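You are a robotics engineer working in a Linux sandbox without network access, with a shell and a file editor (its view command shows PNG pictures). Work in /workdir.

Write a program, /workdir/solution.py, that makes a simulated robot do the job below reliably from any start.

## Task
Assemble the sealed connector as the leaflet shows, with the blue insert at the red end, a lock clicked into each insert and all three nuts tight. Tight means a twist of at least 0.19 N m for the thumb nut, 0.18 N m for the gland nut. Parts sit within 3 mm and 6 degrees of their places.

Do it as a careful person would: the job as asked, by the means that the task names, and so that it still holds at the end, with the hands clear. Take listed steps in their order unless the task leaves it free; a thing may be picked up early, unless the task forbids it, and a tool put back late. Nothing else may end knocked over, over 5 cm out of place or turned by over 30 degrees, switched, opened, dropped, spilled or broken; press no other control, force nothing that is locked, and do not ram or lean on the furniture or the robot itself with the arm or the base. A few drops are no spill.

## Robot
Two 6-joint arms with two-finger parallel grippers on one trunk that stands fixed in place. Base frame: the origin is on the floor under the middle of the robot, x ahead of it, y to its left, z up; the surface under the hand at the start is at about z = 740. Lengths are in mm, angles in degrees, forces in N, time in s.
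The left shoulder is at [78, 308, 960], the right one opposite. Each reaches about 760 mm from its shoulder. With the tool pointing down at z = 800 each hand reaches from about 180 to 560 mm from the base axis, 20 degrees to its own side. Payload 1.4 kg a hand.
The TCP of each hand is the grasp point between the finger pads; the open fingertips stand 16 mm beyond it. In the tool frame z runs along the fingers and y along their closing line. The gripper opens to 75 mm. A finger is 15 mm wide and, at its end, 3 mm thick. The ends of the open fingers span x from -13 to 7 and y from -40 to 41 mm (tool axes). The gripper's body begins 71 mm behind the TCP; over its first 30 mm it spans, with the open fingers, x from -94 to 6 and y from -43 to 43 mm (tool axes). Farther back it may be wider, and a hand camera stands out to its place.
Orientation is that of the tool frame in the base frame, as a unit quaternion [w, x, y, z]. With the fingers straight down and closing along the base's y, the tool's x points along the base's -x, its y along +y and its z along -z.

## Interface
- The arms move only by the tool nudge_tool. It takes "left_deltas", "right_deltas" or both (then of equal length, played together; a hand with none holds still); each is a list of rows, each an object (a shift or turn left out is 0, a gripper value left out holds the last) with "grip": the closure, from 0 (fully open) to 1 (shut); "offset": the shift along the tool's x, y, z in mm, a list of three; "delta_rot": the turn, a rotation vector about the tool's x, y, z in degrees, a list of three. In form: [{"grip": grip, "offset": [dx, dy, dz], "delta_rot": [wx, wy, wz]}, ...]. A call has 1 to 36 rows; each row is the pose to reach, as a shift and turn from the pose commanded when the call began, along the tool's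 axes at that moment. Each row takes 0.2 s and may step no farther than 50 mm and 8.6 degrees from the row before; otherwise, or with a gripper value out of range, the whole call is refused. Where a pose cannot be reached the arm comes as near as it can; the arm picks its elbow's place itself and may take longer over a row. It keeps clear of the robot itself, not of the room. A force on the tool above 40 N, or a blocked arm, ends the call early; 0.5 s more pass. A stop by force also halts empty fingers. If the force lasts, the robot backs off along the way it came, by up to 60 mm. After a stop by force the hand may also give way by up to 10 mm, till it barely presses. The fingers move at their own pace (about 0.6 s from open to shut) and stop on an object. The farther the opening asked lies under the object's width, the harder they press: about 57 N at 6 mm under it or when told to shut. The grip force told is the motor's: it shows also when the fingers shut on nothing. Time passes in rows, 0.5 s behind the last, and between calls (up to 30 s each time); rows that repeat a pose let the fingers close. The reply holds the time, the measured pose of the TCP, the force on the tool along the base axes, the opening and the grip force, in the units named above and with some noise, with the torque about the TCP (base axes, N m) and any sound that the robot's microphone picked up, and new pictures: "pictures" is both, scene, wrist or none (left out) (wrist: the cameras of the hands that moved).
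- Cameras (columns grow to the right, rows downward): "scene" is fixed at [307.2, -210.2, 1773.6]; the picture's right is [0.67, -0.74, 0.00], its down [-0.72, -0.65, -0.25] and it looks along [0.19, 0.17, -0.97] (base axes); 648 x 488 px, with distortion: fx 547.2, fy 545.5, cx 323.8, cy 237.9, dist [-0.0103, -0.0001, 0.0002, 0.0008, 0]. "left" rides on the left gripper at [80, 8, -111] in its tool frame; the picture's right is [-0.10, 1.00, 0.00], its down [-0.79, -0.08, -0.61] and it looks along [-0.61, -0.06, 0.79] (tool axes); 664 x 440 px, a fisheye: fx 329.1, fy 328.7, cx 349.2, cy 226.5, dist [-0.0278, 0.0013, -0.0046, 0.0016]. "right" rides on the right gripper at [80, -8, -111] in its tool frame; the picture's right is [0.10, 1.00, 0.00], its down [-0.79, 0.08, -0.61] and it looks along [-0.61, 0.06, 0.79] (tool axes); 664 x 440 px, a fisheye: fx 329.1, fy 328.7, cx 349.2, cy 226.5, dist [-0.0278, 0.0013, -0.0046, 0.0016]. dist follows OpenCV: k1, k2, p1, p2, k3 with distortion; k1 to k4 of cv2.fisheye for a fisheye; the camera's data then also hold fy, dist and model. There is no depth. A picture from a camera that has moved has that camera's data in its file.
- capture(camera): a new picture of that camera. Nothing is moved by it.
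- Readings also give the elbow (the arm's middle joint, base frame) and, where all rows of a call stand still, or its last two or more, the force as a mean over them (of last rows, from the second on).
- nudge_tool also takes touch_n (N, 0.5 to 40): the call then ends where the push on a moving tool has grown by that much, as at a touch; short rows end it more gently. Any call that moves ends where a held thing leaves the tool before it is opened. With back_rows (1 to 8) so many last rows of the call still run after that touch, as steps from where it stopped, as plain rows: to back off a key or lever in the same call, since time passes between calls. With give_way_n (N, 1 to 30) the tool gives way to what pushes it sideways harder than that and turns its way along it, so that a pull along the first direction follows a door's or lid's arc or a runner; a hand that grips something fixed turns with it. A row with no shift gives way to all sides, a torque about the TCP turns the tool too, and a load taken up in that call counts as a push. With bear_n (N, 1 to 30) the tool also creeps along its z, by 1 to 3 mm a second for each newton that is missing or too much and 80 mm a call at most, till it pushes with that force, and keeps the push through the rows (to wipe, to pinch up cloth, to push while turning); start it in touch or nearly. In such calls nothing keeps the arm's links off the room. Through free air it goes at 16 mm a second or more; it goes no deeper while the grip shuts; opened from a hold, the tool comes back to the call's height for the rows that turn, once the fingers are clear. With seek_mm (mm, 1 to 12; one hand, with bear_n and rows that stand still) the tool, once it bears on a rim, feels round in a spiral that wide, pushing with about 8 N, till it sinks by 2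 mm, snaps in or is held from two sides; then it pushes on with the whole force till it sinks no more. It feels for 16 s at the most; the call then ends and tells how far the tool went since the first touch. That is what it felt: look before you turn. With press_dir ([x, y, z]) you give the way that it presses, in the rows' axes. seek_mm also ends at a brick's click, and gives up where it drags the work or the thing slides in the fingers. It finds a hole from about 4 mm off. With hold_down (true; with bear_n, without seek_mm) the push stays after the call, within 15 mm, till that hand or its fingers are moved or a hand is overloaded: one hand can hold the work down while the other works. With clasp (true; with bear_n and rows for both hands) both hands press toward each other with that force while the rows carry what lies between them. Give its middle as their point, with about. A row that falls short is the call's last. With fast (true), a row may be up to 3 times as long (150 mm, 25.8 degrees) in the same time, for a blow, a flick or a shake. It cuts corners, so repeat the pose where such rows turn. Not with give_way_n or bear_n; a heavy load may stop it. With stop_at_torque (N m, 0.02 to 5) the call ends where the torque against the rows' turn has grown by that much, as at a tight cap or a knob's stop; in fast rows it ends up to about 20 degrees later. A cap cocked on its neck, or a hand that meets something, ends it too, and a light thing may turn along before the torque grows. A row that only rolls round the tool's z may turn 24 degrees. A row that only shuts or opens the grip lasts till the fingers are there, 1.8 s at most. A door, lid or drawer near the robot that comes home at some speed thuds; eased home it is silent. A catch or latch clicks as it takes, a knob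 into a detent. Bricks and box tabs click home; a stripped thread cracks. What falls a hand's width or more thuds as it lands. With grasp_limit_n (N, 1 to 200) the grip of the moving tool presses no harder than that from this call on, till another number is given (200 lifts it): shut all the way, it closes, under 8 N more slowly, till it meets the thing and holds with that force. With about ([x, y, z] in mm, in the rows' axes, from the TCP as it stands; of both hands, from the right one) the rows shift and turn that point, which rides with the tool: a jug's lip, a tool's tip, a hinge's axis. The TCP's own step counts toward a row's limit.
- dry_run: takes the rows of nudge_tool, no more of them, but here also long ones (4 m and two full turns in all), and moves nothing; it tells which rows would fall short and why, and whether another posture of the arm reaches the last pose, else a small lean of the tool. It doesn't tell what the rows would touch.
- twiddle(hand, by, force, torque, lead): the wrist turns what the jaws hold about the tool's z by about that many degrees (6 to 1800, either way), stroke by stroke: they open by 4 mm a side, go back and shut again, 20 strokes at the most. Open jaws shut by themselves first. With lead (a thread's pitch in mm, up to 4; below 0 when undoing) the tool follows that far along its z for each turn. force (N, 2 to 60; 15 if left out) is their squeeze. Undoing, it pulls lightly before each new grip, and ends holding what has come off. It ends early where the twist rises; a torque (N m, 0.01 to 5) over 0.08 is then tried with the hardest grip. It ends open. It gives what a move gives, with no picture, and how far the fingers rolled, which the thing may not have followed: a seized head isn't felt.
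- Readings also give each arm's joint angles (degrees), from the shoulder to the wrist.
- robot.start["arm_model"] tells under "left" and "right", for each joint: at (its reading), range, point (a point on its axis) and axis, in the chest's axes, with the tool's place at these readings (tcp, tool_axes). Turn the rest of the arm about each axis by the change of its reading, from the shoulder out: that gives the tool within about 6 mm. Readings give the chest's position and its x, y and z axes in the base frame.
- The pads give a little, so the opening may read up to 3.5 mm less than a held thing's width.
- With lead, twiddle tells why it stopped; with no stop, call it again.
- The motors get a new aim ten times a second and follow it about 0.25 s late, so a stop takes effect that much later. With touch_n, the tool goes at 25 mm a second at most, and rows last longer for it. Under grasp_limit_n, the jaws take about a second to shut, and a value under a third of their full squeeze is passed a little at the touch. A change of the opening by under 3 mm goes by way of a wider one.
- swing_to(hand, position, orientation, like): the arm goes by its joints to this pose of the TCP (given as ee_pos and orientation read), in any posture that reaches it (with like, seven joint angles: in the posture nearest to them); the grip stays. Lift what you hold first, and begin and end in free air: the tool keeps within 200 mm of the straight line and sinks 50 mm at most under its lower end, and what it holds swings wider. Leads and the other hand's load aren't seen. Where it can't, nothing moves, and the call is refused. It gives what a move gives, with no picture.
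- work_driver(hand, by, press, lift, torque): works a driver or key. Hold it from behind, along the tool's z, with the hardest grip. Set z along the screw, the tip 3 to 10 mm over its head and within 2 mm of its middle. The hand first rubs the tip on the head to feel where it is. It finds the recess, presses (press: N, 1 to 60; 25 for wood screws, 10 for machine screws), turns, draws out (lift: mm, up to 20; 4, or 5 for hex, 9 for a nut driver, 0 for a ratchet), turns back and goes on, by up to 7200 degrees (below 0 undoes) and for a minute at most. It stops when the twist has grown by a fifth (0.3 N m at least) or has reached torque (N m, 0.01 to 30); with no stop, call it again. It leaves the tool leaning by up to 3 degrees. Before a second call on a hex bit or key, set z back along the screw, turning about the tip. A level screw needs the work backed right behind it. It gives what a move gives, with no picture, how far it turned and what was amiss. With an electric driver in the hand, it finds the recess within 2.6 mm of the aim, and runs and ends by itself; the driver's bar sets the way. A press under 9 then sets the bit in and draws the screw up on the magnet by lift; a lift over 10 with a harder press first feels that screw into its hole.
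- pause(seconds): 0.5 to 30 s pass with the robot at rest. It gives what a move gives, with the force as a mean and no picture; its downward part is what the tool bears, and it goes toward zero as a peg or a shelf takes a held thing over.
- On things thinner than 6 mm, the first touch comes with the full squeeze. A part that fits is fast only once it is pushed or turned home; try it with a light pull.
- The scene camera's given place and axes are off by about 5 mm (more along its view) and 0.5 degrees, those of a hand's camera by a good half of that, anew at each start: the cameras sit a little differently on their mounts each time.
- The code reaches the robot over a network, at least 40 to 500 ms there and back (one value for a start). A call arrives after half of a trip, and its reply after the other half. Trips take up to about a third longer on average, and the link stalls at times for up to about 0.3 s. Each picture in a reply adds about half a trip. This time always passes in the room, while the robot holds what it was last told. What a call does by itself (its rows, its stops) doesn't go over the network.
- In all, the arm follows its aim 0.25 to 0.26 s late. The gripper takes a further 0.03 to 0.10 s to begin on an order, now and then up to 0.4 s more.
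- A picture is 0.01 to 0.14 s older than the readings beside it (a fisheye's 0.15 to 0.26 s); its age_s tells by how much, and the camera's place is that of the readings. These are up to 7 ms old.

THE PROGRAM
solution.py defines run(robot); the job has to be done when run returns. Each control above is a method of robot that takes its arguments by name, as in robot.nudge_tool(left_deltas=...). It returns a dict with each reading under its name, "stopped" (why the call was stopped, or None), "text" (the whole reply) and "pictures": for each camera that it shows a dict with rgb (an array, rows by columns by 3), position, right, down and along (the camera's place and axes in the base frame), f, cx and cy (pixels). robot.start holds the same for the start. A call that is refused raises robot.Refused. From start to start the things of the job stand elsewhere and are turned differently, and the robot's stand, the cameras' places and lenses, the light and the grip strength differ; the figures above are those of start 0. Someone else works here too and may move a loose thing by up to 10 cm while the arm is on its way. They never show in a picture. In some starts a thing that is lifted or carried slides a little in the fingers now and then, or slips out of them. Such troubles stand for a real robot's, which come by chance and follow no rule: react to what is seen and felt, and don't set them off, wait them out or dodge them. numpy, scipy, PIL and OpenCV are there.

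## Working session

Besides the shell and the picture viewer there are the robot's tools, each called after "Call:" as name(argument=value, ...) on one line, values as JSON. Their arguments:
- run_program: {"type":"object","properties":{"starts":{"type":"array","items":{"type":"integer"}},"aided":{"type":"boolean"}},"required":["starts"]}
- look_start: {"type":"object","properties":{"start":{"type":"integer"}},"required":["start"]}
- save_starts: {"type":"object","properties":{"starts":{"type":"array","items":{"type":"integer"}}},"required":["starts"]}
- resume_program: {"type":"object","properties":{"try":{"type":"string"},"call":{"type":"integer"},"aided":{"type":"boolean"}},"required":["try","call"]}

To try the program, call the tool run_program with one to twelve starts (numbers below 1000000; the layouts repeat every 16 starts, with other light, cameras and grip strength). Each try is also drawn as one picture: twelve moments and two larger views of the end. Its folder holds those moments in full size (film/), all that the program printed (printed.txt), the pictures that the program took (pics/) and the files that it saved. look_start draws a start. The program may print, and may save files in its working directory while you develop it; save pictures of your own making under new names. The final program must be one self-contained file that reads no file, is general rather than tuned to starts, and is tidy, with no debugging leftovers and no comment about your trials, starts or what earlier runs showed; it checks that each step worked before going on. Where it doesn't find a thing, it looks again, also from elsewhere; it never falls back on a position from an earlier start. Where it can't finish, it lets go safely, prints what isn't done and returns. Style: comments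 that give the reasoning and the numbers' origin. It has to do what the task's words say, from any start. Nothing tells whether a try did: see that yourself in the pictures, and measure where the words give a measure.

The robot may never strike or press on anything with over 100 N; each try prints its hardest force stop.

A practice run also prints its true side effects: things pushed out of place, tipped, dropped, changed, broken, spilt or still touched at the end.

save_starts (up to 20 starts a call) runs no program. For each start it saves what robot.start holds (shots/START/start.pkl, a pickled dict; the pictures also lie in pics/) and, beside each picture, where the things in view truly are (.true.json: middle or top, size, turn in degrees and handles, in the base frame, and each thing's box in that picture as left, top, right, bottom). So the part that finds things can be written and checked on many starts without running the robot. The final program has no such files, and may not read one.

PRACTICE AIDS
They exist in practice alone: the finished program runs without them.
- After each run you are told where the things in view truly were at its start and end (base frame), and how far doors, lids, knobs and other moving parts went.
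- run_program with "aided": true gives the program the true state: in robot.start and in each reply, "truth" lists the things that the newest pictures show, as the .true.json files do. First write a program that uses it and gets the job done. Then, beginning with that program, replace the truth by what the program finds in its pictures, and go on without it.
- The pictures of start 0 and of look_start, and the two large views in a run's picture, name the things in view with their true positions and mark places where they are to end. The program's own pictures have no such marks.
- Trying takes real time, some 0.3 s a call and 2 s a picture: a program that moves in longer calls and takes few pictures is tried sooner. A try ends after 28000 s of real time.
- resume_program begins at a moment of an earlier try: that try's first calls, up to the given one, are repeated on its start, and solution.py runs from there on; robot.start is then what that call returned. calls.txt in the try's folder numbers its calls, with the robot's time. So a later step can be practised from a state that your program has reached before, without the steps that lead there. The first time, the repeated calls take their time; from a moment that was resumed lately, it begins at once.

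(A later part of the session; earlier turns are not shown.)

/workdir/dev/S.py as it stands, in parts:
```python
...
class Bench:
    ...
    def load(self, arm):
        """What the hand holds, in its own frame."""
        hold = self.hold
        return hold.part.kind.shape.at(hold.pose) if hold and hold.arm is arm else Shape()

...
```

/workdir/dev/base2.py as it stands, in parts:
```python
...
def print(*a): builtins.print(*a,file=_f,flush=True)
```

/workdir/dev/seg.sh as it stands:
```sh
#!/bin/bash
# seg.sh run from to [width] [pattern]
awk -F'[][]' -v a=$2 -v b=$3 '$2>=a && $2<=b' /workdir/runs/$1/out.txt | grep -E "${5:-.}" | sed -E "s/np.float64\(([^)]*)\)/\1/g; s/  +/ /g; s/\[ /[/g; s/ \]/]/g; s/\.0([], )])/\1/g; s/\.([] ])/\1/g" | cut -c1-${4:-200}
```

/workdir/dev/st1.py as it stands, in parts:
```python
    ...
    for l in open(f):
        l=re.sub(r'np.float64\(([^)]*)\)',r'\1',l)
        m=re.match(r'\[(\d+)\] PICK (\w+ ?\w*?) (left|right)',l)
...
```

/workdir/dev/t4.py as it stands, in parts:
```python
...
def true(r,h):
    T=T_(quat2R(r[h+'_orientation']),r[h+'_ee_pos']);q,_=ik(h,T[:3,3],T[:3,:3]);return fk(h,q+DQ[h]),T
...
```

```bash
cd /workdir/runs; grep -v "^\[[0-9]*\] view" 033_start21/out.txt | awk -F'[][]' '$2>=276 && $2<=386' | grep -vE "^\[[0-9]+\] [lr] " | sed 's/np.float64//g' | cut -c1-170
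```

```text
[276] PUSHED -1.2 [-2.8  2.2 16.6] [3, 0]
[279] SHELL 0.8 852 [ 0.7 -2.2  0.5 -0.1 -0.1 -0.1] [377. -86.] 15
[279] INSPECT lock 0.83 75 [-0.1  0.2  1.4 -0.1 -0.  -0. ] 
[279] TASK fit the lock 0
[279] PICK lock left cost 23.0 pitch 20 w 24 at [551. 269. 747.] 0 to [310. -60. 740.] -75
[281] CONFIRM lock 0.8 [-0.1  0.8 -0.   0.1 -0.5  0.5] 
[287] HAND 0.79 0.79 61 [0.5 0.2 0.6] [-0.   0.6  0. ] 22.7
[288] HAND 0.81 0.82 61 [ 0.1  0.3 -0.1] [ 0.  -0.4 -0. ] 22.7
[292] PUT [ 0.   0.1  1.7 -0.2  0.  -0.2] [-0.9  0.5 11.2]
[295] CONFIRM lock 0.92 [ 1.9 -0.7  4.   0.1 -0.3  0.1] 
[295] PICK lock right cost 1.6 pitch 10 w 24 at [310. -62. 744.] 0 to [413. -79. 774.] -165
[299] CONFIRM lock 0.83 [-1.7  3.2 -1.5 -0.2  0.5  0.1] 
[305] HAND 0.62 0.71 59 [0.6 0.3 0.3] [-0.1 -0.7  0.2] 22.7
[308] HAND 0.8 0.79 59 [-0.1  0.   0.1] [-0.1  0.4  0.2] 22.7
[308] SHELL 0.73 723 [ 1.7  2.1 -3.4  0.5  0.4  0.1] [378. -88.] 15
[309] HAND 0.85 0.86 59 [-0.1  0.   0.2] [-0.1  0.2  0.1] 22.7
[309] SHELL 0.72 702 [-0.1  0.1 -0.2 -0.   0.  -0. ] [379. -86.] 15
[314] ENTER [-1 -1] [(0.1), (1.4), (101.4), (inf)] 2.5 2.4 [ 1.6 -0.7] [-1.7 -1.  18.5]
[316] HAND 0.81 0.82 59 [-0.  -0.   0.1] [-0.1  0.   0.1] 22.7
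[316] SHELL 0.73 707 [-0.1  0.3  0.4  0.1 -0.  -0.1] [379. -86.] 15
[317] HAND 0.8 0.8 59 [-0.1  0.   0.1] [-0.1 -0.2  0.1] 22.7
[317] SHELL 0.72 702 [-0.1 -0.  -0.7 -0.  -0.   0.1] [379. -86.] 15
[322] ENTER [-1 -1] [(0.0), (1.3), (101.5), (inf)] 4.0 2.9 [ 2.7 -0.8] [-1.  -0.8 17. ]
[324] HAND 0.86 0.86 59 [ 0.2 -0.  -0.2] [-0.  -0.9  0.1] 22.7
[324] SHELL 0.82 655 [-1.1  0.4  1.2 -0.3 -0.6 -0.1] [380. -86.] 15
[325] HAND 0.86 0.86 59 [ 0.1  0.  -0.3] [-0.  -0.5  0. ] 22.7
[325] SHELL 0.75 660 [ 0.3  0.8 -0.9  0.1  0.2 -0.3] [379. -86.] 15
[330] ENTER [-1  1] [(-0.2), (1.5), (101.7), (inf)] 5.0 2.2 [1.5 2. ] [-1.  -0.1 18.6]
[332] HAND 0.8 0.86 59 [-0. -0. -0.] [ 0.   0.9 -0. ] 22.7
[332] SHELL 0.77 730 [-0.1 -0.9  0.7  0.5  0.2  0.4] [379. -84.] 14
[333] HAND 0.8 0.85 59 [-0.  -0.   0.1] [ 0.   0.3 -0.1] 22.7
[333] SHELL 0.73 704 [-0.3 -0.7 -1.  -0.3  0.1 -0. ] [379. -85.] 15
[338] ENTER [-1 -1] [(0.2), (1.3), (101.5), (inf)] 2.5 2.8 [ 1.2 -2.2] [-0.1  0.  16.3]
[340] HAND 0.83 0.84 59 [ 0.1  0.  -0.1] [-0.  -0.9  0. ] 22.7
[340] SHELL 0.81 609 [ 0.   1.8  0.8 -0.2 -0.4 -0.1] [380. -86.] 15
[341] HAND 0.85 0.85 59 [ 0.1 -0.  -0.2] [ 0.  -0.4 -0. ] 22.7
[341] SHELL 0.74 673 [-0.4 -0.6 -0.4  0.   0.2 -0.2] [379. -84.] 15
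[346] ENTER [-1  1] [(-0.1), (1.6), (101.6), (inf)] 4.0 2.4 [0.4 2.7] [-1.3  0.1 18.5]
[348] HAND 0.77 0.79 59 [-0.  -0.1 -0.1] [-0.   0.7  0.1] 22.7
[348] SHELL 0.79 706 [ 0.1 -0.4  0.6  0.4  0.   0.5] [379. -85.] 15
[349] HAND 0.79 0.78 59 [-0.1  0.   0.2] [-0.   0.3  0. ] 22.7
[349] SHELL 0.73 704 [ 0.1 -0.6 -0.9 -0.1  0.2 -0.1] [379. -85.] 15
[354] ENTER [-1 -1] [(-0.2), (1.2), (102.1), (inf)] 5.0 2.5 [5.5 0.3] [-0.6  0.3 20.2]
[355] SETBACK fit the lock the lock does not go in 
[356] CONFIRM shell 0.68 [-5.   0.3  1.7 -0.1 -0.4 -0. ] 
[357] HAND 0.85 0.81 59 [ 0.1 -0.  -0. ] [-0.  -0.9  0. ] 22.7
[361] PUT [-1.2  0.1  0.6 -0.   0.   0.1] [-1.2 -0.4  8.2]
[364] CONFIRM lock 0.85 [ 1.5 -0.5  0.6 -0.  -0.3  0.9] 
[364] TASK fit the lock 1
[364] PICK lock right cost 1.5 pitch 10 w 24 at [ 420. -160.  741.] 0 to [411. -77. 772.] 15
[365] CONFIRM lock 0.84 [-0.5 -0.2  0.1  0.  -0.3 -0.3] 
[371] HAND 0.8 0.83 59 [-0.3 -0.1  0.2] [-0.   0.9  0.1] 22.7
[373] HAND 0.8 0.8 59 [-0.1 -0.   0.4] [ 0.  -0.4 -0. ] 22.7
[373] SHELL 0.72 723 [ 3.3 -0.  -1.5  0.1  0.4 -0.1] [376. -86.] 15
[374] HAND 0.79 0.81 59 [-0.1 -0.   0.2] [ 0.  0. -0.] 22.7
[374] SHELL 0.71 712 [ 0.3 -0.4 -0.2  0.1  0.   0. ] [379. -85.] 15
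[379] ENTER [-1 -1] [(0.5), (1.5), (100.9), (inf)] 2.5 -5.4 [-3.1 -2.8] [-0.3 -0.7  0.6]
[384] PUSHED 0.3 [ 0.5  0.6 20. ] [3, 1]
```

```bash
cd /workdir/dev; ./seg.sh 033_start21 309 322 150 '\] [lr] '; echo; ./seg.sh 033_start21 374 381 150 '\] [lr] '; echo; for s in 32 36 19 21 23 24 34 38 43 44 45 47; do echo -n "$s: "; grep -E "ENTER" ../runs/033_start$s/out.txt | sed 's/np.float64//g' | sed -E 's/.*\)\] ([0-9.]+) ([-0-9.]+) .*/\1:\2/' | tr '\n' ' '; echo; done
```

```text
[309] r 6 at [408.6 -82.5 814] err [0.1 -0.2 0.9 -0.3 -0.3 -0.3] F [-0.5 0.2 0.4] w 22.7 
[310] r 5 at [408.2 -80.5 811.6] err [-0.1 1.8 -0.3 0.2 0 0] F [-0.8 -0.1 0.2] w 22.7 
[311] r 12 at [409.1 -84.1 809.9] err [7 9 4.3 2.4 -1.6 0.2] F [2.1 0.4 2.6] w 22.7 
[312] r 6 at [416.6 -83.1 811.3] err [7.4 8.4 6.3 2.9 -1.8 -0.4] F [0.8 0.3 10] w 22.7 
[313] r 7 at [415.5 -77.6 810] err [5.4 9.1 7.7 2.8 -1.2 0.4] F [-0.7 1.3 17.6] w 22.7 
[314] r 3 at [416.3 -76.2 809.6] err [0.9 1.1 7.9 0.8 -0.2 0.5] F [-1.7 -1 18.5] w 22.7 
[315] r 4 at [414.1 -75.9 814.4] err [-2.3 0.3 -10.9 -0.3 0.5 -0.3] F [-0.6 -0.2 -0.9] w 22.7 
[316] r 5 at [409.4 -83.7 823] err [0.6 -1.4 1 -0.5 -0 -0] F [0.5 0.1 0] w 22.7 
[317] r 6 at [408.6 -81.8 813.8] err [0.2 0.4 0.4 0 -0 -0] F [-0.4 0.2 0.4] w 22.7 
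[318] r 5 at [407.3 -81.9 811.6] err [-0.9 0.4 -0.3 0 -0 -0.1] F [-0.3 -0.8 0.9] w 22.7 
[319] r 12 at [409.6 -83.6 809.2] err [7.5 9.5 5.3 2.2 -1.8 0.3] F [1.2 0.7 4] w 22.7 
[320] r 6 at [417 -82.6 811.4] err [7.8 8.8 7.9 2.4 -2.2 -0.1] F [0.8 -1.2 11.4] w 22.7 
[321] r 7 at [416.4 -77.2 810.2] err [6.2 9.4 9.5 2.5 -1.6 0.1] F [0.4 1.3 16.2] w 22.7 
[322] r 3 at [417.2 -75.5 810.1] err [0.7 1.5 9.8 0.4 0 0.4] F [-1 -0.8 17] w 22.7 

[374] r 6 at [409.5 -80.7 813.9] err [1.4 0.8 1 0 -0.3 -0.3] F [-0.9 -0.3 0.1] w 22.7 
[375] r 5 at [407.4 -80.8 811.3] err [-0.9 1.1 -0.6 0.1 0.1 -0.1] F [0.8 -0.5 -0.3] w 22.7 
[376] r 12 at [407 -84 808.1] err [4.7 8.7 2.8 2 -1 0] F [-0.7 0.9 3.3] w 22.7 
[377] r 6 at [413 -85.5 805.7] err [3.7 5.6 0.9 1.5 -1.1 -0.2] F [-1.2 1.3 0.1] w 22.7 
[378] r 7 at [412.1 -80 802.5] err [1.8 6.3 0.4 1.9 -0.2 -0.1] F [-0.1 0.2 0.7] w 22.7 
[379] r 3 at [411.2 -77.8 801.8] err [-0.4 2.4 0.1 0.6 -0.1 -0] F [-0.3 -0.7 0.6] w 22.7 heard: snap
[380] r 3 at [411.3 -77.8 801.8] err [-0.3 2.4 0.1 0.6 -0.1 -0] F [-1.1 -0.4 0.7] w 22.7 
[381] r 2 at [411.5 -78.2 801] err [-0.1 2 2.3 0.6 -0.1 -0] F [0 0.8 5.8] w 22.7 

32: 4.0:-7.4 4.0:-6.9 4.0:-7.1 4.0:-7.7 2.5:-6.3 2.5:-7.1 2.5:-6.6 2.5:-5.2 
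36: 4.0:-7.0 4.0:-0.8 5.5:1.9 4.0:-7.5 4.0:-9.0 4.0:-7.1 2.5:-5.1 2.5:-5.1 2.5:-5.8 2.5:-5.5 
19: 4.0:-7.4 4.0:-7.8 4.0:-7.4 4.0:-7.0 2.5:-6.5 2.5:-7.2 2.5:-5.5 2.5:-5.5 
21: 4.0:-6.4 4.0:-6.7 4.0:-6.8 4.0:-6.0 2.5:-5.8 2.5:-5.3 2.5:-5.4 2.5:2.4 4.0:2.9 5.0:2.2 2.5:2.8 4.0:2.4 5.0:2.5 2.5:-5.4 
23: 4.0:-6.9 4.0:-9.5 4.0:-7.9 4.0:-6.8 2.5:-5.4 2.5:-6.7 2.5:-5.5 2.5:-5.0 
24: 4.0:-6.9 4.0:-6.7 4.0:-5.5 4.0:-8.4 2.5:-5.1 2.5:-5.7 2.5:-5.8 2.5:-5.1 
34: 4.0:-7.9 4.0:-7.2 4.0:-7.3 4.0:-7.6 2.5:-6.3 2.5:-5.3 2.5:-6.7 2.5:-5.9 
38: 4.0:-6.3 4.0:-6.4 4.0:-7.2 4.0:-8.1 2.5:-5.2 2.5:-5.1 2.5:-5.6 2.5:-5.3 
43: 4.0:-7.9 4.0:-6.7 4.0:-8.5 4.0:-6.5 2.5:-7.5 2.5:-6.1 2.5:-4.4 2.5:-5.5 
44: 4.0:-7.5 4.0:-6.4 4.0:-9.5 4.0:-8.5 2.5:-6.5 2.5:-5.9 2.5:-6.4 2.5:-7.0 
45: 4.0:-6.9 4.0:-8.9 4.0:-7.7 4.0:-8.5 2.5:-4.8 2.5:-5.2 2.5:-5.5 2.5:-4.6 
47: 4.0:-7.1 4.0:-8.8 4.0:-6.0 4.0:-7.7 2.5:-5.0 2.5:-6.0 2.5:-6.1 2.5:-6.3 
```

```bash
cd /workdir/dev; ./seg.sh 033_start44 326 375 160 'PICK|CONFIRM|HAND|SHELL|DOWN|SEEK|INSPECT|SETBACK|TASK'; echo; ./seg.sh 033_start45 322 365 160 'PICK|CONFIRM|HAND|SHELL|DOWN|SEEK|INSPECT|SETBACK|TASK'
```

```text
[326] SHELL 0.71 865 [1.9 3.5 -0.8 -0.2 -0.3 -1.3] [418 -177] -138
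[326] INSPECT lock 0.86 65 [0 -0.1 1.4 0.1 -0.2 0] 
[326] TASK click the locks home 0
[326] TASK fit the gasket 0
[326] PICK gasket right cost 4.3 pitch 0 w 52 at [387 -110 747] 15 to [419 -181 756] 40
[327] CONFIRM gasket 0.92 [0 0.1 0 0.4 0.5 -0.3] 
[333] HAND 0.9 0.89 263 [-0.4 -0 -1.2] [0.6 0.1 0] 50.8
[334] HAND 0.91 0.91 262 [0.1 -0 -0.1] [0.3 0.1 0] 50.8
[334] SHELL 0.72 796 [0.9 -0.6 0.2 0.3 -0.2 0.1] [419 -181] -140
[335] HAND 0.9 0.9 262 [0 0 -0] [0.1 0 -0] 50.8
[335] SHELL 0.72 721 [0.2 0.1 0.2 -0.4 -0 -0.3] [418 -181] -140
[337] DOWN 81.5 [0.8 -0.1 81.3] [-0.5 -0.2 -0.5]
[338] DOWN 78.5 [0.8 0.1 79.3] [0.4 0 0.5]
[339] DOWN 75.5 [0.7 -0.1 76.6] [0.9 0.2 0.2]
[340] DOWN 72.5 [0.8 -0.3 72.5] [0.7 0.8 -0.1]
[341] DOWN 69.5 [1.1 -0 69.9] [-0.1 0.3 -0.5]
[342] DOWN 66.5 [1.1 0.8 65.7] [-0.3 -0.2 0.5]
[343] DOWN 63.5 [0.8 0 62.9] [0.1 -0.1 -0.1]
[344] DOWN 60.5 [0.9 0.4 60.7] [0.6 0.4 0.7]
[345] DOWN 57.5 [0.6 0.4 56.8] [2.3 1.3 -0.1]
[346] DOWN 45.5 [0.3 0 45.3] [-1.2 0.3 0.4]
[347] DOWN 33.5 [-0 -0 33.5] [0.3 -0.5 0.6]
[348] DOWN 21.5 [-0.1 -0.1 22] [-1.1 -0.7 -0.1]
[349] DOWN 18.5 [0.1 0.3 18.6] [0.3 -0.1 -0.8]
[350] DOWN 15.5 [0.2 0.5 16.2] [0.2 0 1.1]
[351] DOWN 13 [0.5 0.9 15.4] [0 1.5 8.1]
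[354] SHELL 0.66 1148 [-1.2 -1.9 0.8 -0.2 1.1 0.1] [418 -182] -140
[354] INSPECT gasket 0.86 172 [-0.1 0.5 2.7 0.1 -0.6 0.2] 
[354] SETBACK fit the gasket the gasket stands 3 mm too high 
[355] CONFIRM shell 0.69 [2.3 1.2 -0.6 0.5 -1.3 -0] 
[355] TASK fit the gasket 1
[356] SHELL 0.67 1311 [-1 -1.3 0 -0 -0 0.5] [417 -182] -140
[356] INSPECT gasket 0.98 202 [0.6 0.4 0.6 -0.3 0.2 0] 
[356] TASK fit the hood 0
[356] PICK hood right cost 1.8 pitch 15 w 52 at [562 -242 740] 0 to [417 -181 761] 41
[357] CONFIRM hood 0.92 [-0.7 1.6 -1.1 -0.3 0.2 0.3] 
[363] HAND 0.81 0.82 279 [-2.8 -0.1 -2.3] [-0.1 -0.3 0.1] 51.7
[364] HAND 0.84 0.84 279 [0 -0 -0.1] [-0.2 0 0] 51.7
[364] SHELL 0.71 454 [-1.3 1 0.4 0 0.4 -0.1] [417 -181] -139
[365] HAND 0.85 0.85 279 [0 -0 -0] [0.2 -0 -0.1] 51.7
[365] SHELL 0.72 559 [0.4 -0.5 -0.2 0.4 -0.2 -0.4] [418 -181] -140
[371] DOWN 81.5 [0.5 0.2 81.9] [-0.1 -0.3 -1.7]
[372] DOWN 78.5 [0.5 0.3 78.9] [0.1 -1.6 -2.2]
[373] DOWN 75.5 [-0.5 0.4 76.8] [-0.4 0 -1.3]
[374] DOWN 72.5 [-0.5 0.7 73.6] [-0.1 0.7 -1.8]
[375] DOWN 69.5 [0.3 -0.1 69.9] [0.7 0.1 -2.2]

[325] SHELL 0.77 749 [4.1 2.3 1.4 -0.1 -0.8 -0.4] [360 -88] -152
[325] INSPECT lock 0.98 53 [-0 -0.1 0.3 -0.1 -0.1 0.1] 
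[325] TASK click the locks home 0
[325] TASK fit the gasket 0
[325] PICK gasket right cost 2.2 pitch 5 w 52 at [329 17 752] 12 to [358 -92 760] 28
[329] CONFIRM gasket 0.97 [3.4 1.5 -0.8 -0.3 -0.1 -0.2] 
[335] HAND 0.85 0.85 266 [-0.7 0.1 0.4] [-0 0.2 0.5] 50.8
[336] HAND 0.87 0.88 266 [-0.1 0 0.2] [-0.1 -0.1 0] 50.8
[336] SHELL 0.8 843 [-3.3 -2.4 -4.4 -0.4 0.4 0.1] [358 -92] -152
[337] HAND 0.88 0.88 265 [0.1 -0 -0.2] [-0 0 -0] 50.8
[337] SHELL 0.83 693 [-0.3 0.7 1 0.1 -0.4 -0.3] [359 -88] -152
[340] DOWN 81.5 [0.5 0.1 81.3] [0.2 0.3 0.8]
[341] DOWN 78.5 [-0.1 0.7 79.2] [-0.5 0.5 -0.2]
[342] DOWN 75.5 [-0.4 0.9 76.1] [-0.1 0.3 0.4]
[343] DOWN 72.5 [-0.7 0.3 73.1] [0.6 0.4 -0.3]
[344] DOWN 69.5 [-1.2 0.4 70.1] [0.3 0 -0.7]
[345] DOWN 66.5 [-0.9 0.3 66.6] [-0.7 -0.5 0.8]
[346] DOWN 63.5 [-1 0.8 65.4] [0.7 0.8 6.4]
[347] DOWN 60.5 [-0.6 0.8 65] [-0.8 0.1 9.5]
[348] SEEK 0 [-1.3 -2.8 13.8] [0.2 -0.2 5.5]
[351] SHELL 0.77 1026 [1.5 0.9 0.8 -0.5 -0 0.3] [360 -86] -152
[351] INSPECT gasket 0.82 169 [0.3 -0 3.6 0.4 0.5 0] 
[351] SETBACK fit the gasket the gasket stands 4 mm too high 
[352] CONFIRM shell 0.82 [3.3 0 -0.7 0.5 0.4 0.1] 
[352] TASK fit the gasket 1
[353] SHELL 0.73 1219 [-0.6 0.2 0 -1.1 -0.1 -0.1] [356 -89] -152
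[353] INSPECT gasket 0.91 147 [0.4 -0.2 0.2 -0.1 -0.3 0.2] 
[353] TASK fit the hood 0
[353] PICK hood right cost 4.6 pitch 25 w 22 at [604 -125 740] 0 to [357 -89 761] 28
[354] CONFIRM hood 0.92 [3.9 -7.2 5.5 -1 -0.4 0.1] 
[360] HAND 0.81 0.83 301 [6.9 0.1 3.1] [-0.7 0.9 0.1] 20.9
[361] HAND 0.89 0.89 301 [0 -0 0.1] [-0 0.1 -0] 20.9
[361] SHELL 0.75 395 [6.8 3.1 -4.5 1.4 -0.8 0] [357 -89] -152
[362] HAND 0.88 0.88 301 [0 -0 0] [-0 0 0] 20.9
[362] SHELL 0.83 64 [-9.6 -0.6 4.6 -0.2 1.8 0.6] [352 -95] -152
```

```bash
cd /workdir/dev; ./seg.sh 033_start45 362 395 130 'PICK|CONFIRM|HAND|SHELL|SEEK|INSPECT|SETBACK|TASK';./seg.sh 033_start45 530 610 160 'PICK|CONFIRM|HAND|SHELL|SEEK|INSPECT|SETBACK|TASK|HUNT|PUT|heard|stopped'; echo; ./seg.sh 033_start36 90 135 160 'PICK|CONFIRM|HAND|SHELL|ENTER|SEEK|INSPECT|SETBACK|TASK|HUNT|PUT|heard|stopped'
```

```text
[362] HAND 0.88 0.88 301 [0 -0 0] [-0 0 0] 20.9
[362] SHELL 0.83 64 [-9.6 -0.6 4.6 -0.2 1.8 0.6] [352 -95] -152
[368] SEEK 0 [-3 -1.4 82.7] [-0.8 -0.5 6.6]
[370] HAND 0.9 0.9 301 [0.1 0 -0.4] [0.2 1.3 0.3] 20.9
[370] SHELL 0.77 540 [-5.4 0.9 3.1 0.2 1 -0.6] [356 -92] -152
[371] HAND 0.88 0.88 301 [0 0 -0.1] [0 0 0] 20.9
[371] SHELL 0.65 89 [0 -2.6 -2 -0.2 -0.3 1.3] [361 -90] -152
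[379] SEEK 1 [-3.4 -0 19.8] [-0.4 0.2 1.8]
[382] SHELL 0.86 314 [4.4 -0.4 1.4 0.2 -0.3 0.2] [364 -87] -151
[382] INSPECT hood 0.94 201 [0.1 -0 0.1 -0 -0 -0] 
[382] TASK fit the thumb nut 0
[382] PICK thumb nut right cost 1.4 pitch 10 w 26 at [443 -180 740] 0 to [416 -58 809] -46
[383] CONFIRM thumb nut 0.82 [1.7 2.7 -1.4 -0.4 0.1 0] 
[389] HAND 0.95 0.96 58 [-0.1 -0.1 0.8] [0 0.2 -0] 23.0
[390] HAND 0.95 0.98 58 [-0.3 -0 0.5] [0 -0.2 -0] 23.0
[390] SHELL 0.79 182 [0.7 -0.2 -0.7 -0.3 -0.1 -0.1] [360 -89] -151
[391] HAND 0.93 0.93 58 [-0 0 0.1] [0.1 -0.1 -0] 23.0
[391] SHELL 0.83 165 [-0.4 0.2 -0 -0.1 -0.1 -0] [359 -89] -151
[532] SHELL 0.68 644 [0 0.5 0.1 0.2 -0 0.4] [369 -84] -151
[532] INSPECT thumb nut 0.78 80 [0.1 0.1 -1.6 -0.1 0.2 0] 
[532] TASK fit the thumb nut 0
[532] PICK thumb nut right cost 1.2 pitch 5 w 26 at [400 -200 739] 0 to [313 -116 808] -16
[533] CONFIRM thumb nut 0.03 [4.7 -6.6 -0.2 0 0 0] 
[537] HUNT thumb nut [(0.85, 295, -88, 752, 90), (0.59, 492, 477, 765, 180), (0.56, 458, -151, 740, 0)]
[537] PICK shell right cost 4.1 pitch 25 w 56 at [369 -85 741] 0 to [380 -120 740] -120
[538] CONFIRM shell 0.63 [-0.1 -0.8 -1.9 -0.5 -1 -0.6] 
[544] HAND 0.5 0.74 265 [-2.1 0.7 3] [0.5 -0.9 -0.8] 53.6
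[545] HAND 0.71 0.72 265 [-0.1 0 -0] [-0.1 0 -0] 53.6
[551] PUT [-1 0.6 -3.4 0.1 -0 -0.1] [-2.6 -1.7 5]
[554] CONFIRM shell 0.68 [1.7 -2.2 -0.8 -0.2 -0.9 0] 
[554] PICK thumb nut right cost 6.4 pitch 90 w 13.9 at [295 -88 752] 90 to [470 -187 753] 180
[555] CONFIRM thumb nut 0.16 [4.7 7.3 -3.1 0.1 0 -0] 
[559] HUNT thumb nut [(0.82, 456, -146, 740, 0), (0.48, 349, 91, 740, 0), (0.4, 410, 368, 757, 90)]
[559] PICK thumb nut right cost 1.3 pitch 10 w 26 at [456 -146 740] 0 to [347 -174 807] 60
[561] CONFIRM thumb nut 0.87 [3 -4.2 -0.7 -0.1 0.3 -0] 
[567] HAND 0.95 0.95 57 [-0.1 -0.2 0.7] [-0.1 0.4 0] 23.4
[568] HAND 0.98 0.98 55 [-0.3 -0 0.5] [0 -0 -0] 23.4
[568] SHELL 0.12 500 [3.2 4.4 -0.4 -0.4 1.4 -2.3] [378 -120] -120
[568] SHELL 0.11 500 [0.2 27.5 0.1 0.2 1 -8.3] [378 -120] -120
[568] SETBACK fit the thumb nut the shell is not where it was 
[569] CONFIRM shell 0.03 [-4.3 5.2 -1.2 0.4 -0 3.5] 
[572] HUNT shell [(0.74, 289, -100, 743, 1), (0.19, 313, 319, 742, 1), (0.16, 660, -26, 744, 1)]
[573] HAND 0.98 0.98 55 [0 0 0.1] [0 0.1 -0] 23.0
[579] PUT [1.7 -1 -3.7 -0.1 -0.1 -0] [-0.9 -0.7 6.8]
[582] CONFIRM thumb nut 0.89 [0.3 -0 -1.1 -0.2 -0.2 -0] 
[582] TASK fit the thumb nut 1
[582] PICK thumb nut right cost 1.2 pitch 5 w 26 at [428 -161 739] 0 to [319 -157 810] -122
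[583] CONFIRM thumb nut 0.93 [1 1.1 -0.5 0 -0.3 -0] 
[589] HAND 0.86 0.88 58 [-0.2 -0.1 0.6] [0 0.5 -0] 24.5
[590] HAND 0.94 0.94 57 [-0.2 -0.1 0.3] [-0 0.1 0] 24.5
[590] SHELL 0.82 574 [-0.4 2.2 -4 -0.5 -0.4 0.7] [289 -100] -62
[591] HAND 0.98 0.98 57 [0 0 0] [0 0.1 -0] 24.5
[591] SHELL 0.84 549 [1.1 1 0.4 -0.1 -0.1 -0.3] [291 -99] -61
[602] SHELL 0.82 631 [-0.3 -0.4 1.2 0.1 0 -0] [292 -99] -62
[602] INSPECT thumb nut 0.75 91 [-0.3 0.2 5.8 -0.4 -0 0] 
[602] TASK tighten the thumb nut 0
[603] SHELL 0.78 551 [1.4 0.2 -1.4 -0.2 -0.1 -0.2] [291 -99] -62
[604] SHELL 0.8 666 [-2.6 -0.8 0.5 0.1 0.2 0.3] [292 -100] -62
[605] SHELL 0.81 502 [0.2 0.9 0.7 -0.3 0.1 0.4] [290 -98] -61

[95] HAND 0.86 0.89 108 [-0.3 -0.2 1.6] [0.2 1.1 -0.2] 29.4
[97] HAND 0.77 0.78 108 [0.1 0.1 -0.2] [0.1 0.2 0.1] 29.4
[97] SHELL 0.83 413 [0.8 0.5 -1.7 0.3 -0.5 0] [295 -1] 90
[98] HAND 0.81 0.82 108 [0 0.1 -0.1] [0 0 -0.1] 29.4
[98] SHELL 0.84 426 [0.7 0.2 -0.9 -0.2 0 -0.1] [294 -0] 90
[103] ENTER [1 1] [0.6, 1.7, 99.6, 102.2] 4 -0.8 [-6 -7.1] [-0.4 1.2 27.5]
[105] HAND 0.83 0.84 109 [-0.3 0.2 -0.1] [0 -0.6 -0] 29.4
[105] SHELL 0.33 439 [1.1 -6.7 -1.8 -0.7 -0.3 -0.4] [296 -1] 90
[105] SHELL 0.5 449 [5.1 -11.4 1.7 -0 -0.5 1.3] [296 -1] 90
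[106] HAND 0.77 0.77 107 [-0.1 -0.3 0.3] [0.1 0.2 -0] 29.4
[106] SHELL 0.51 392 [-5.1 0 -1 -0.7 0.5 -0.4] [307 4] 91
[106] SHELL 0.51 393 [-5.3 -0 -1.1 -0.7 0.6 -0.4] [307 4] 91
[111] ENTER [1 1] [0.6, 2.2, 99.1, 102] 5.5 1.9 [1.9 1.3] [-1.2 1.7 20.5]
[113] HAND 0.76 0.76 110 [0.3 0.4 -0.2] [-0.1 0.2 0.2] 29.4
[113] SHELL 0.46 498 [3.9 -0.4 2.1 0.3 -0.1 0.3] [307 -1] 91
[113] SHELL 0.46 492 [2.8 0.3 1.2 1.7 -0.1 -0.5] [307 -1] 91
[113] SETBACK fit the white insert the shell is not where it was 
[114] CONFIRM shell 0.57 [-15.4 0.7 2.4 0.9 0.8 -0.3] 
[115] HAND 0.97 0.97 104 [-1 -0.3 1.4] [0.1 -0.3 -0.1] 29.4
[119] PUT [-0 0.6 2.2 -0.2 -0 -0.1] [0.2 -0.4 9.1]
[122] CONFIRM white insert 0.58 [-0.4 -0.1 4.5 0.3 0.5 0.3] 
[127] HUNT white insert [(0.91, 300, -138, 741, 1), (0.43, 712, -38, 752, 90), (0.38, 681, -12, 755, 90)]
[127] TASK fit the white insert 1
[127] PICK white insert right cost 1.3 pitch 5 w 30 at [300 -138 741] 1 to [307 -28 748] 91
[128] CONFIRM white insert 0.89 [1.2 -2.9 -1.2 -0.2 -0.5 0.2] 
[134] HAND 0.79 0.86 116 [-0.8 -0.2 1.2] [0.3 0.7 -0] 29.3
```

```bash
cd /workdir/dev; ./seg.sh 033_start32 220 400 160 'PICK|CONFIRM|HAND|SETBACK|TASK|HUNT|PUT|stopped'; echo; ./seg.sh 033_start43 95 115 160 'PICK|CONFIRM|HAND|SETBACK|TASK|HUNT|PUT|stopped|\] [lr] ';  ./seg.sh 033_start43 546 572 130 'PICK|CONFIRM|HAND|SHELL|DOWN|SEEK|INSPECT|SETBACK|TASK|HUNT|PUT|stopped'
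```

```text
[221] TASK fit the lock 0
[221] PICK lock right cost 7 pitch 40 w 24 at [461 111 747] 0 to [360 -200 740] 90
[223] CONFIRM lock 0.62 [-0.4 3 2.7 0.1 0 -1.5] 
[228] HUNT lock [(0.74, 461, 112, 749, 0)]
[228] PICK lock right cost 7.5 pitch 35 w 24 at [461 112 749] 0 to [360 -200 740] 90
[231] CONFIRM lock 0.59 [-2 1.4 1 0.1 -0.2 -0.3] 
[237] HAND 0.82 0.82 70 [0.7 0 -0.2] [0 0.3 -0.1] 22.9
[239] HAND 0.75 0.96 69 [-0 -0.1 0.5] [0 -0.2 -0.1] 22.9
[245] PUT [1.1 0.2 -4.1 0 -0.5 -0.1] [-0.6 -1.3 5.1]
[248] CONFIRM lock 0.75 [0.7 0.5 -2.1 0.2 -0.4 1.7] 
[248] PICK lock right cost 1.5 pitch 0 w 24 at [359 -198 738] 0 to [432 -304 770] -91
[249] CONFIRM lock 0.78 [1.4 0.4 1.2 0 0.1 0.7] 
[255] HAND 0.87 0.91 59 [-0.3 -0 -0.1] [-0 0.6 0.1] 22.9
[258] HAND 0.84 0.82 59 [0.1 -0 -0.1] [0 -0.8 -0.1] 22.9
[259] HAND 0.8 0.81 59 [0 -0.1 -0.2] [-0 -0.3 -0] 22.9
[272] TASK fit the lock 0
[272] PICK lock left cost 15.2 pitch 35 w 24 at [553 118 747] 0 to [340 20 740] -90
[275] CONFIRM lock 0.66 [-2 0.2 -0.9 -0.2 -0.2 1.3] 
[278] HUNT lock [(0.82, 551, 119, 750, 0), (0.21, 773, -138, 744, 1), (0.18, 790, -147, 741, 1)]
[278] PICK lock left cost 6.2 pitch 20 w 24 at [551 119 750] 0 to [330 30 740] 0
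[279] CONFIRM lock 0.84 [-1.3 -1.4 -1.9 0.1 -0.2 0.6] 
[285] HAND 0.82 0.85 62 [0.1 0.1 0.2] [0 0.5 -0.1] 22.6
[286] HAND 0.73 0.85 63 [0 0 0.1] [0 -0.8 -0.1] 22.6
[290] PUT [-0.3 0 1.4 -0.3 0.3 0.1] [-2.3 1.9 16.3]
[293] CONFIRM lock 0.9 [1.3 -1.7 3.3 -0.1 -0.4 -0.3] 
[293] PICK lock right cost 1.7 pitch 5 w 24 at [331 28 743] 0 to [433 -279 770] -91
[296] CONFIRM lock 0.84 [1.2 4.6 -0.6 -0.1 0.1 -0.4] 
[302] HAND 0.86 0.88 59 [0.3 -0.1 0.6] [-0.1 0.3 0.1] 22.9
[305] HAND 0.81 0.83 59 [0.1 0.2 -0.2] [0 -0.6 -0] 22.9
[306] HAND 0.73 0.75 59 [0 -0.2 -0] [-0 -0.2 -0] 22.9
[319] TASK fit the lock 0
[319] PICK lock left cost 3.4 pitch 5 w 24 at [562 209 740] 0 to [330 30 740] 180
[321] CONFIRM lock 0.96 [2.3 0.3 0.5 0 -0.2 0] 
[327] HAND 0.89 0.9 59 [0 0.2 0.1] [0 -0.6 0] 22.6
[329] HAND 0.9 0.9 59 [-0.1 0 0] [-0 0 0.1] 22.6
[333] PUT [0.8 0.4 2 -0.2 0.3 -0.1] [0 0.5 11.6]
[336] CONFIRM lock 0.29 [5.1 0.3 -2.7 -0 0.1 0.1] 
[340] HUNT lock [(0.94, 424, -369, 736, 0), (0.69, 336, 32, 749, 90), (0.23, 781, -140, 769, 90)]
[340] PICK lock right cost 31.6 pitch 5 w 24 at [424 -369 736] 0 to [434 -254 770] 90
[342] CONFIRM lock 0.11 [3.6 -0.8 1.3 -0.2 0 0.4] 
[345] HUNT lock []
[347] HUNT lock [(0.84, 336, 27, 744, 90), (0.35, 326, 8, 760, 180), (0.17, 333, -28, 748, 0)]
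[347] PICK lock right cost 7.3 pitch 90 w 24 at [336 27 744] 90 to [360 -220 744] 90
[349] CONFIRM lock 0.87 [-1.9 -6 -1.2 -0.3 0.2 0] 
[357] HAND 0.82 0.8 59 [-0.1 -0 -0.5] [0 -1.1 -0.1] 22.9
[358] HAND 0.89 0.96 59 [-0.1 -0 -0.1] [-0 1.2 -0] 22.9
[364] PUT [3.8 0.3 0.1 -0.2 0.1 -0.1] [-1.3 -1.3 10.5]
[367] CONFIRM lock 0.83 [0.4 0.7 0.5 -1.1 -0.1 0.1] 
[367] PICK lock left cost 39.1 pitch 42 w 24 at [359 -219 743] 90 to [330 -90 740] -135
[370] CONFIRM lock 0.93 [-6.3 2.4 -2.2 0.1 0.7 0.1] 
[380] HAND 0.86 0.9 58 [-0.4 -0.1 -0.7] [-0 0.1 0.1] 22.6
[382] HAND 0.97 1 59 [0.3 -0.1 -0.1] [0 -0.2 -0] 22.6
[385] SETBACK fit the lock the place for the lock is not free 
[387] CONFIRM shell 0.85 [6.1 2.1 6.8 -0.4 0.4 -0] 
[389] HAND 0.95 1 59 [-0.1 0.2 0.1] [-0.1 -0.4 0.1] 22.6
[393] PUT [2.1 0.9 1.2 -0.5 -1.2 0.2] [-1.2 1 5.1]
[396] CONFIRM lock 0.88 [0.9 0.1 1.3 0 0.6 -0.3] 
[396] TASK fit the lock 1
[396] PICK lock right cost 1.9 pitch 5 w 24 at [339 27 741] 1 to [432 -248 777] -90
[399] CONFIRM lock 0.77 [-1.1 0.7 1.3 -0.1 0.1 0.6] 

[95] r 15 at [269 -427.2 985.8] err [-1 2.8 0.8 0 0 0.1] F [0.5 -0.4 0.3] w 44.3 
[96] l 18 at [513.2 56.2 829.7] err [-2.2 3.6 2.6 0 -0.1 -0.3] F [-2.4 0.7 0.5] w 33.2 
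[97] l 2 at [513.2 56.2 829.8] err [-2.2 3.6 2.7 -0.1 -0 -0.4] F [-1.6 0.6 -0] w 33.2 
[97] CONFIRM green insert 0.99 [0.7 -0.5 -0.3 0.1 0.1 -0.3] 
[98] l 1 at [514.7 50.8 806.9] err [-1.7 -1.8 1 -0.2 -0.2 0.1] F [-1.1 -0.5 1] w 33.2 
[99] l 3 at [516.3 51.2 786.9] err [-0.1 -1.4 -1 0.2 0.2 0.1] F [-2.4 0.7 0.5] w 33.2 
[100] l 3 at [515.5 52.2 781.2] err [-0.8 -0.4 -0.6 0.2 0.1 0.2] F [0 -0.6 0] w 33.2 
[101] l 1 at [516.5 51.8 781.2] err [1 -0.4 -0 -0.4 -0.1 -0] F [0.7 -0.3 0] w 0 
[102] l 2 at [516.5 51.8 781.2] err [0 0 0 0 0 0] F [0.8 -0.2 0.1] w 0 
[103] l 1 at [515.5 52.2 780.6] err [-1 0.4 -0.6 0.2 0.1 0] F [0.3 -0.3 0] w 33 
[104] l 2 at [516.2 51.4 823.7] err [0.7 -0.8 -2 -0 0.1 -0.1] F [-0.9 0.6 -0.2] w 33 
[104] SETBACK fit the green insert the fingers did not close on the green insert 
[105] l 18 at [273.7 430.1 985.2] err [3.7 0.1 0.2 0.1 -0.4 0.1] F [0.1 0.9 0.5] w 33 
[106] l 2 at [273.6 430 985.1] err [3.6 0 0.1 0.1 -0.3 0.1] F [1 0.5 0.1] w 33 
[107] r 17 at [444.6 -109.3 860.3] err [2.7 -0.6 -1.6 -0 0.2 0.2] F [2.4 1.3 -0.3] w 75 
[107] CONFIRM shell 0.86 [1.9 -3.3 1.7 -0 0.1 -0.2] 
[107] TASK fit the green insert 1
[107] PICK green insert right cost 3.3 pitch 30 w 30 at [518 51 740] 0 to [360 -270 740] 75
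[108] r 11 at [514.8 47.1 831.1] err [0 -1 4 -0.3 -0.2 -0.3] F [0 0.3 1] w 44.1 
[108] CONFIRM green insert 0.04 [-0.4 9.4 0.6 -0.2 0.2 -0.9] 
[109] r 15 at [488.8 38.4 867.9] err [-1.7 -0.7 -3.4 -0 -0.3 0.5] F [-1.8 -1 -0.7] w 75 
[110] r 14 at [474.3 28 861.9] err [0.6 0.6 -1.1 0 0.6 -0.3] F [1.1 0.5 -0.2] w 75 
[111] r 14 at [484.9 20 872.7] err [1.2 -0.5 1.3 0.3 -0.3 -0.4] F [-1 -0.8 -0.3] w 75 
[111] HUNT green insert [(0.92, 450, 107, 743, 0)]
[111] PICK green insert left cost 2.3 pitch 10 w 30 at [450 107 743] 0 to [350 10 740] -90
[112] r 18 at [320.2 -415.9 982.8] err [3.2 -0.2 2.2 -0.3 -0.3 0.8] F [1.8 0 0.8] w 75 
[113] r 4 at [274.1 -429.6 984.6] err [4.1 0.4 -0.4 -0.3 -0.2 0.6] F [0.6 -1 0.6] w 75 
[114] l 17 at [446.8 107.2 832.7] err [-2.4 0.4 2.5 0.1 -0 -0.3] F [-1.5 0.2 -0] w 44.1 
[114] CONFIRM green insert 0.97 [0.9 -2.3 -4.1 -0.1 -0.6 0] 
[115] l 2 at [449.6 105.3 805.6] err [-1.5 -0.2 0.4 -0.3 0 -0] F [-1.6 0.2 0.5] w 44.1 
[546] SHELL 0.65 475 [-0.4 0 -0.3 0.1 -0.1 -0.3] [428 -118] -81
[546] INSPECT thumb nut 0.82 81 [-0.1 0.1 -0.4 0.3 -0.4 -0] 
[546] TASK fit the thumb nut 0
[546] PICK thumb nut right cost 3.4 pitch 25 w 26 at [227 -125 740] 0 to [438 -181 808] 9
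[548] CONFIRM thumb nut 0.8 [2.6 0.4 -2.8 0.1 -0.2 -0] 
[554] HAND 0.8 0.84 60 [-0.4 0.1 -0.6] [-0.1 -0.4 -0] 23.3
[555] HAND 0.7 0.79 61 [0.3 -0.3 -0.2] [-0.1 -0.2 -0] 23.3
[555] SHELL 0.95 160 [1.8 0.4 -1.1 0 -0.2 0.1] [428 -118] -81
[556] HAND 0.66 0.84 61 [-0 0.3 -0.1] [-0 0.1 -0] 23.3
[556] SHELL 0.92 152 [1.9 0.3 -0.4 -0.1 0.1 -0.2] [429 -119] -81
[558] DOWN 81.5 [-0.3 -0 81.5] [0.9 0.2 -0.4]
[559] DOWN 78.5 [-0.7 0.7 79.1] [1.1 0.9 -0.1]
[560] DOWN 75.5 [-1.1 0.6 76.5] [1 -0.2 0.1]
[561] DOWN 72.5 [-0.4 0.8 74.4] [1.1 1 0.8]
[562] DOWN 70 [-0.2 0.5 71.7] [1 0.4 0.9]
[565] SHELL 0.78 289 [-0.4 -0.9 -1.4 -0.1 0.1 0.2] [430 -121] -81
[565] INSPECT thumb nut 0.88 87 [-0.5 0 9 -0.1 -0.4 0] 
[565] SETBACK fit the thumb nut the thumb nut stands 9 mm too high 
[567] CONFIRM shell 0.77 [0.3 -2.3 3.5 0.4 0 -0.2] 
[567] TASK fit the thumb nut 1
[568] SHELL 0.78 555 [0.6 -0.4 -1.2 -0.7 -0.3 -0.1] [427 -121] -81
[568] INSPECT thumb nut 0.87 91 [-0 0.1 6.2 -0.1 -0.1 0] 
[568] TASK tighten the thumb nut 0
[569] SHELL 0.71 611 [-1 2.8 -1.7 0.4 0 -0.1] [426 -122] -82
[570] SHELL 0.74 615 [-1.7 -1 1 0 0.1 0.4] [429 -121] -82
[571] SHELL 0.74 519 [0.3 1 -0.6 0.1 -0.1 0.2] [428 -119] -81
```

```bash
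cd /workdir/dev; ./seg.sh 033_start47 20 365 160 'FOUND lock|PICK|CONFIRM lock|HUNT|stopped'; ./seg.sh 033_start47 341 362 140 '\] [lr] '; echo;  ./seg.sh 033_start34 20 330 160 'FOUND lock|PICK|CONFIRM lock|HUNT|stopped'; python - <<'E'
import json,glob
for f in sorted(glob.glob('/workdir/shots/15/pics/*scene*.true.json'))+sorted(glob.glob('/workdir/shots/2/pics/*scene*.true.json')):
    d=json.load(open(f)); d=d if isinstance(d,list) else d.get('things',d)
    for t in d:
        if 'rack' in t['name']: print(f,t)
E
```

```text
[26] FOUND lock [(0.91, 530, 346, 743, 0), (0.86, 303, 161, 741, 0), (0.82, 380, 211, 741, 0), (0.77, 526, 198, 746, 0), (0.33, 771, -67, 757, 0)]
[26] PICK thumb nut right cost 1.3 pitch 5 w 26 at [387 -118 740] 0 to [310 -40 740] 135
[43] PICK shell right cost 5.5 pitch 15 w 56 at [500 -53 740] 0 to [460 -160 740] 105
[59] PICK blue insert left cost 2.9 pitch 15 w 19 at [479 82 740] 0 to [310 -90 740] 0
[78] PICK blue insert right cost 1.6 pitch 0 w 30 at [310 -92 742] 0 to [468 -194 745] -75
[105] PICK white insert left cost 2.4 pitch 10 w 30 at [356 162 740] 0 to [310 -90 740] 180
[121] PICK white insert right cost 1.6 pitch 0 w 30 at [309 -90 743] 0 to [459 -170 745] 104
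[147] PICK green insert left cost 4.1 pitch 30 w 30 at [600 94 740] 0 to [310 -100 740] 90
[164] PICK green insert right cost 1.6 pitch 0 w 30 at [310 -104 741] 0 to [451 -145 744] -77
[191] PICK yellow insert left cost 2.7 pitch 10 w 30 at [476 142 740] 0 to [310 -90 740] 0
[207] PICK yellow insert right cost 1.7 pitch 5 w 30 at [311 -91 741] 0 to [442 -118 744] 103
[234] PICK lock right cost 6 pitch 10 w 24 at [303 161 741] 0 to [457 -190 771] 103
[236] CONFIRM lock 0.82 [-1.3 2.8 1.8 0.1 0.2 -0.3] 
[259] PICK lock left cost 2.2 pitch 10 w 24 at [380 211 741] 0 to [310 -100 740] 90
[261] CONFIRM lock 0.9 [-0.6 -0.2 -0.7 0.1 0.3 0.8] 
[275] CONFIRM lock 0.88 [-1 -0.3 2.4 -0 0 0.2] 
[275] PICK lock right cost 1.6 pitch 0 w 24 at [310 -101 742] 0 to [451 -168 770] -78
[278] CONFIRM lock 0.86 [1.6 0.6 -1.3 -0.1 0.1 0.2] 
[300] PICK lock left cost 2.4 pitch 15 w 24 at [530 346 743] 0 to [310 -100 740] 90
[302] CONFIRM lock 0.94 [0.6 -5.9 -2.7 0.1 0.1 0.2] 
[317] CONFIRM lock 0.97 [-0.5 -0.2 2 -0 0.1 0.7] 
[317] PICK lock right cost 1.8 pitch 0 w 24 at [310 -100 742] 0 to [445 -143 770] -78
[320] CONFIRM lock 0.86 [1.9 0.3 -0.3 0 0.1 0.3] 
[342] PICK lock left cost 10.2 pitch 25 w 24 at [526 198 746] 0 to [310 -100 740] -105
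[344] CONFIRM lock 0.71 [0.6 0.4 0.6 -0 -0.4 -0.3] 
[347] HUNT lock [(0.86, 525, 199, 749, 0), (0.07, 543, 185, 727, 90)]
[347] PICK lock left cost 5.2 pitch 25 w 24 at [525 199 749] 0 to [310 -100 740] -105
[348] CONFIRM lock 0.73 [0.5 -1.6 -2 0 -0.3 -0.1] 
[363] CONFIRM lock 0.88 [1.3 0.6 1.6 -0.1 -0.2 -0.1] 
[363] PICK lock right cost 1.8 pitch 5 w 24 at [310 -102 742] 0 to [437 -117 770] -77
[341] r 1 at [441.5 -138.6 798.3] err [-0.9 0.6 -1.3 -0.2 0.1 0.1] F [-0.1 -0.4 1.5] w 37.7 
[342] r 4 at [440.6 -138.6 829.5] err [-0.9 0 -3.8 -0 0.3 0] F [-0.4 0.3 -0.3] w 37.7 
[343] r 14 at [271.8 -432.2 984.6] err [1.8 -2.2 -0.4 0 -0.2 -0.2] F [0.5 -0.4 0.3] w 37.7 
[344] l 16 at [516.7 196.6 816.6] err [-5.8 -1.3 -3.4 -0 0.5 -0.4] F [-0.6 0 0.2] w 37.7 
[345] l 16 at [521.4 197 863.6] err [2.5 2.6 0.3 -0 -0.2 0.6] F [-2.3 0.9 -0.4] w 74.7 
[346] l 14 at [518.1 191.3 863.6] err [2.1 -1.1 0.6 -0 0.1 -0.4] F [-1.8 0.2 0] w 74.7 
[347] l 14 at [519.5 198.9 863.1] err [-2.8 1.1 -1.9 0.2 0.2 -0.2] F [2.6 -0.6 -0.1] w 74.7 
[348] l 14 at [521.8 198.5 823.5] err [-0.3 -0.4 0.3 -0.5 -0.1 0.4] F [1.5 -0.3 -0] w 37.7 
[349] l 1 at [522.8 196.1 801.5] err [0.5 -1.2 1.3 -0 -0.1 0.1] F [-0.3 -0.6 0.7] w 37.7 
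[350] l 3 at [522.7 197.7 782.1] err [0.4 0.4 -0.1 0.1 0 -0.1] F [0.7 0.1 0.5] w 37.7 
[351] l 3 at [522.7 197.4 776.4] err [0.4 0.1 0.2 0.1 0 -0.1] F [-1.4 -0.9 0.3] w 37.7 
[352] l 1 at [522.7 197.5 776.4] err [0 0.1 -0 0 0 0] F [-0.3 0.3 0.7] w 22.6 
[353] l 2 at [522.7 197.5 776.4] err [0 0 0 0 0 0] F [-0.3 -0.3 1.3] w 22.6 
[354] l 4 at [522.3 197.5 804.7] err [-0.4 -0 -1.7 0 0.1 -0] F [0.3 0.1 -0.6] w 22.6 
[355] l 18 at [311.8 -96.8 830.1] err [0.8 0.6 0.6 0.3 -0.3 0.1] F [1.1 -1.4 0.1] w 22.6 
[356] l 2 at [312.6 -95.5 810] err [1.9 1.4 0.3 0.4 -0.2 0.2] F [-0.5 -0.4 0.5] w 22.6 
[357] l 3 at [310.2 -96.8 792.3] err [-0.6 -0.1 0.2 -0.2 0 -0.1] F [0.6 0.4 0.7] w 22.6 
[358] l 3 at [309.6 -96.5 779.9] err [-1.1 0.2 -0.1 -0.2 0 -0.1] F [0.3 0.6 0.5] w 22.6 
[359] l 2 at [310 -97.1 775.2] err [-0.7 -0.4 0.1 0.1 0.1 -0] F [-0.7 0.4 0.2] w 22.6 
[360] l 6 at [310.5 -97.5 770.8] err [-0.3 -0.8 3.7 0.1 0.1 -0] F [-0.5 0.9 7.4] w 22.6 
[361] l 2 at [310.4 -98.3 771.3] err [-0 -0.8 0.5 -0.2 -0 -0.2] F [0.8 -0.3 0.1] w 22.6 
[362] l 1 at [310.5 -98.2 771.3] err [0.1 0.1 0 0.1 -0 0.2] F [-0 0.5 0.4] w 37.7 

[26] FOUND lock [(0.87, 470, 106, 747, 0), (0.85, 591, 75, 740, 1), (0.83, 339, 58, 741, 0), (0.81, 378, 113, 739, 0), (0.39, 494, 123, 740, 90)]
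[26] PICK shell right cost 3.9 pitch 20 w 56 at [520 -63 740] 0 to [440 -130 740] 105
[46] PICK blue insert left cost 2.6 pitch 15 w 30 at [488 38 740] 0 to [360 0 740] 180
[65] PICK blue insert right cost 1.6 pitch 5 w 30 at [360 1 740] 0 to [449 -164 745] 105
[92] PICK white insert right cost 1.5 pitch 5 w 30 at [312 2 740] 0 to [438 -140 745] 104
[117] PICK green insert left cost 2.3 pitch 20 w 30 at [537 41 740] 0 to [330 0 740] 120
[136] PICK green insert right cost 1.6 pitch 5 w 30 at [329 -1 739] 0 to [429 -114 746] 103
[162] PICK yellow insert right cost 4.2 pitch 15 w 30 at [434 48 740] 0 to [421 -93 746] 104
[188] PICK lock right cost 1.7 pitch 10 w 24 at [339 58 741] 0 to [440 -165 770] 103
[189] CONFIRM lock 0.87 [2.1 -0.3 0.6 0.2 0.4 -0.2] 
[212] PICK lock left cost 3.2 pitch 30 w 24 at [591 75 740] 1 to [310 -10 740] -105
[215] CONFIRM lock 0.94 [2 1.1 0.3 -0.1 -0.4 -0.7] 
[232] CONFIRM lock 0.91 [0.5 -2.1 -0.1 -0.3 0 1.1] 
[232] PICK lock right cost 1.5 pitch 5 w 24 at [307 -10 740] 0 to [433 -142 771] -79
[236] CONFIRM lock 0.84 [-4.5 -3.6 2 -0.1 -0.4 0.1] 
[257] PICK lock right cost 35 pitch 15 w 24 at [378 113 739] 0 to [424 -116 771] 101
[259] CONFIRM lock 0.65 [0.7 -4.9 5.8 0.2 -0.2 -0.1] 
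[264] HUNT lock [(0.83, 377, 107, 749, 0), (0.44, 784, -178, 741, 90), (0.37, 366, 116, 736, 90)]
[264] PICK lock right cost 8.8 pitch 35 w 24 at [377 107 749] 0 to [320 30 740] 90
[267] CONFIRM lock 0.57 [-1.2 2 0.2 0 -0.2 -1] 
[283] CONFIRM lock 0.86 [2 -1.4 1.1 0.1 0.4 1.1] 
[283] PICK lock right cost 1.6 pitch 5 w 24 at [322 35 741] 0 to [424 -116 771] 101
[284] CONFIRM lock 0.82 [-0.7 1.2 0.9 0 0.3 -0.2] 
[306] PICK lock left cost 17.6 pitch 30 w 24 at [470 106 747] 0 to [310 -10 740] -105
[308] CONFIRM lock 0.66 [1.2 -1.5 -0.9 0.1 -0.2 0.2] 
[311] HUNT lock [(0.75, 469, 107, 751, 0), (0.47, 461, 100, 743, 90), (0.25, 698, -131, 734, 0)]
[311] PICK lock left cost 5.3 pitch 25 w 24 at [469 107 751] 0 to [350 0 740] -75
[312] CONFIRM lock 0.76 [0.9 -2.8 -2.3 -0 -0.2 0.8] 
[326] CONFIRM lock 0.89 [2.3 -0.2 0.4 -0.2 -0.1 1.8] 
[326] PICK lock right cost 1.6 pitch 5 w 24 at [351 -3 740] 0 to [422 -94 771] -79
[330] CONFIRM lock 0.78 [-4.3 0.1 1.7 0 0.3 0.1] 
```

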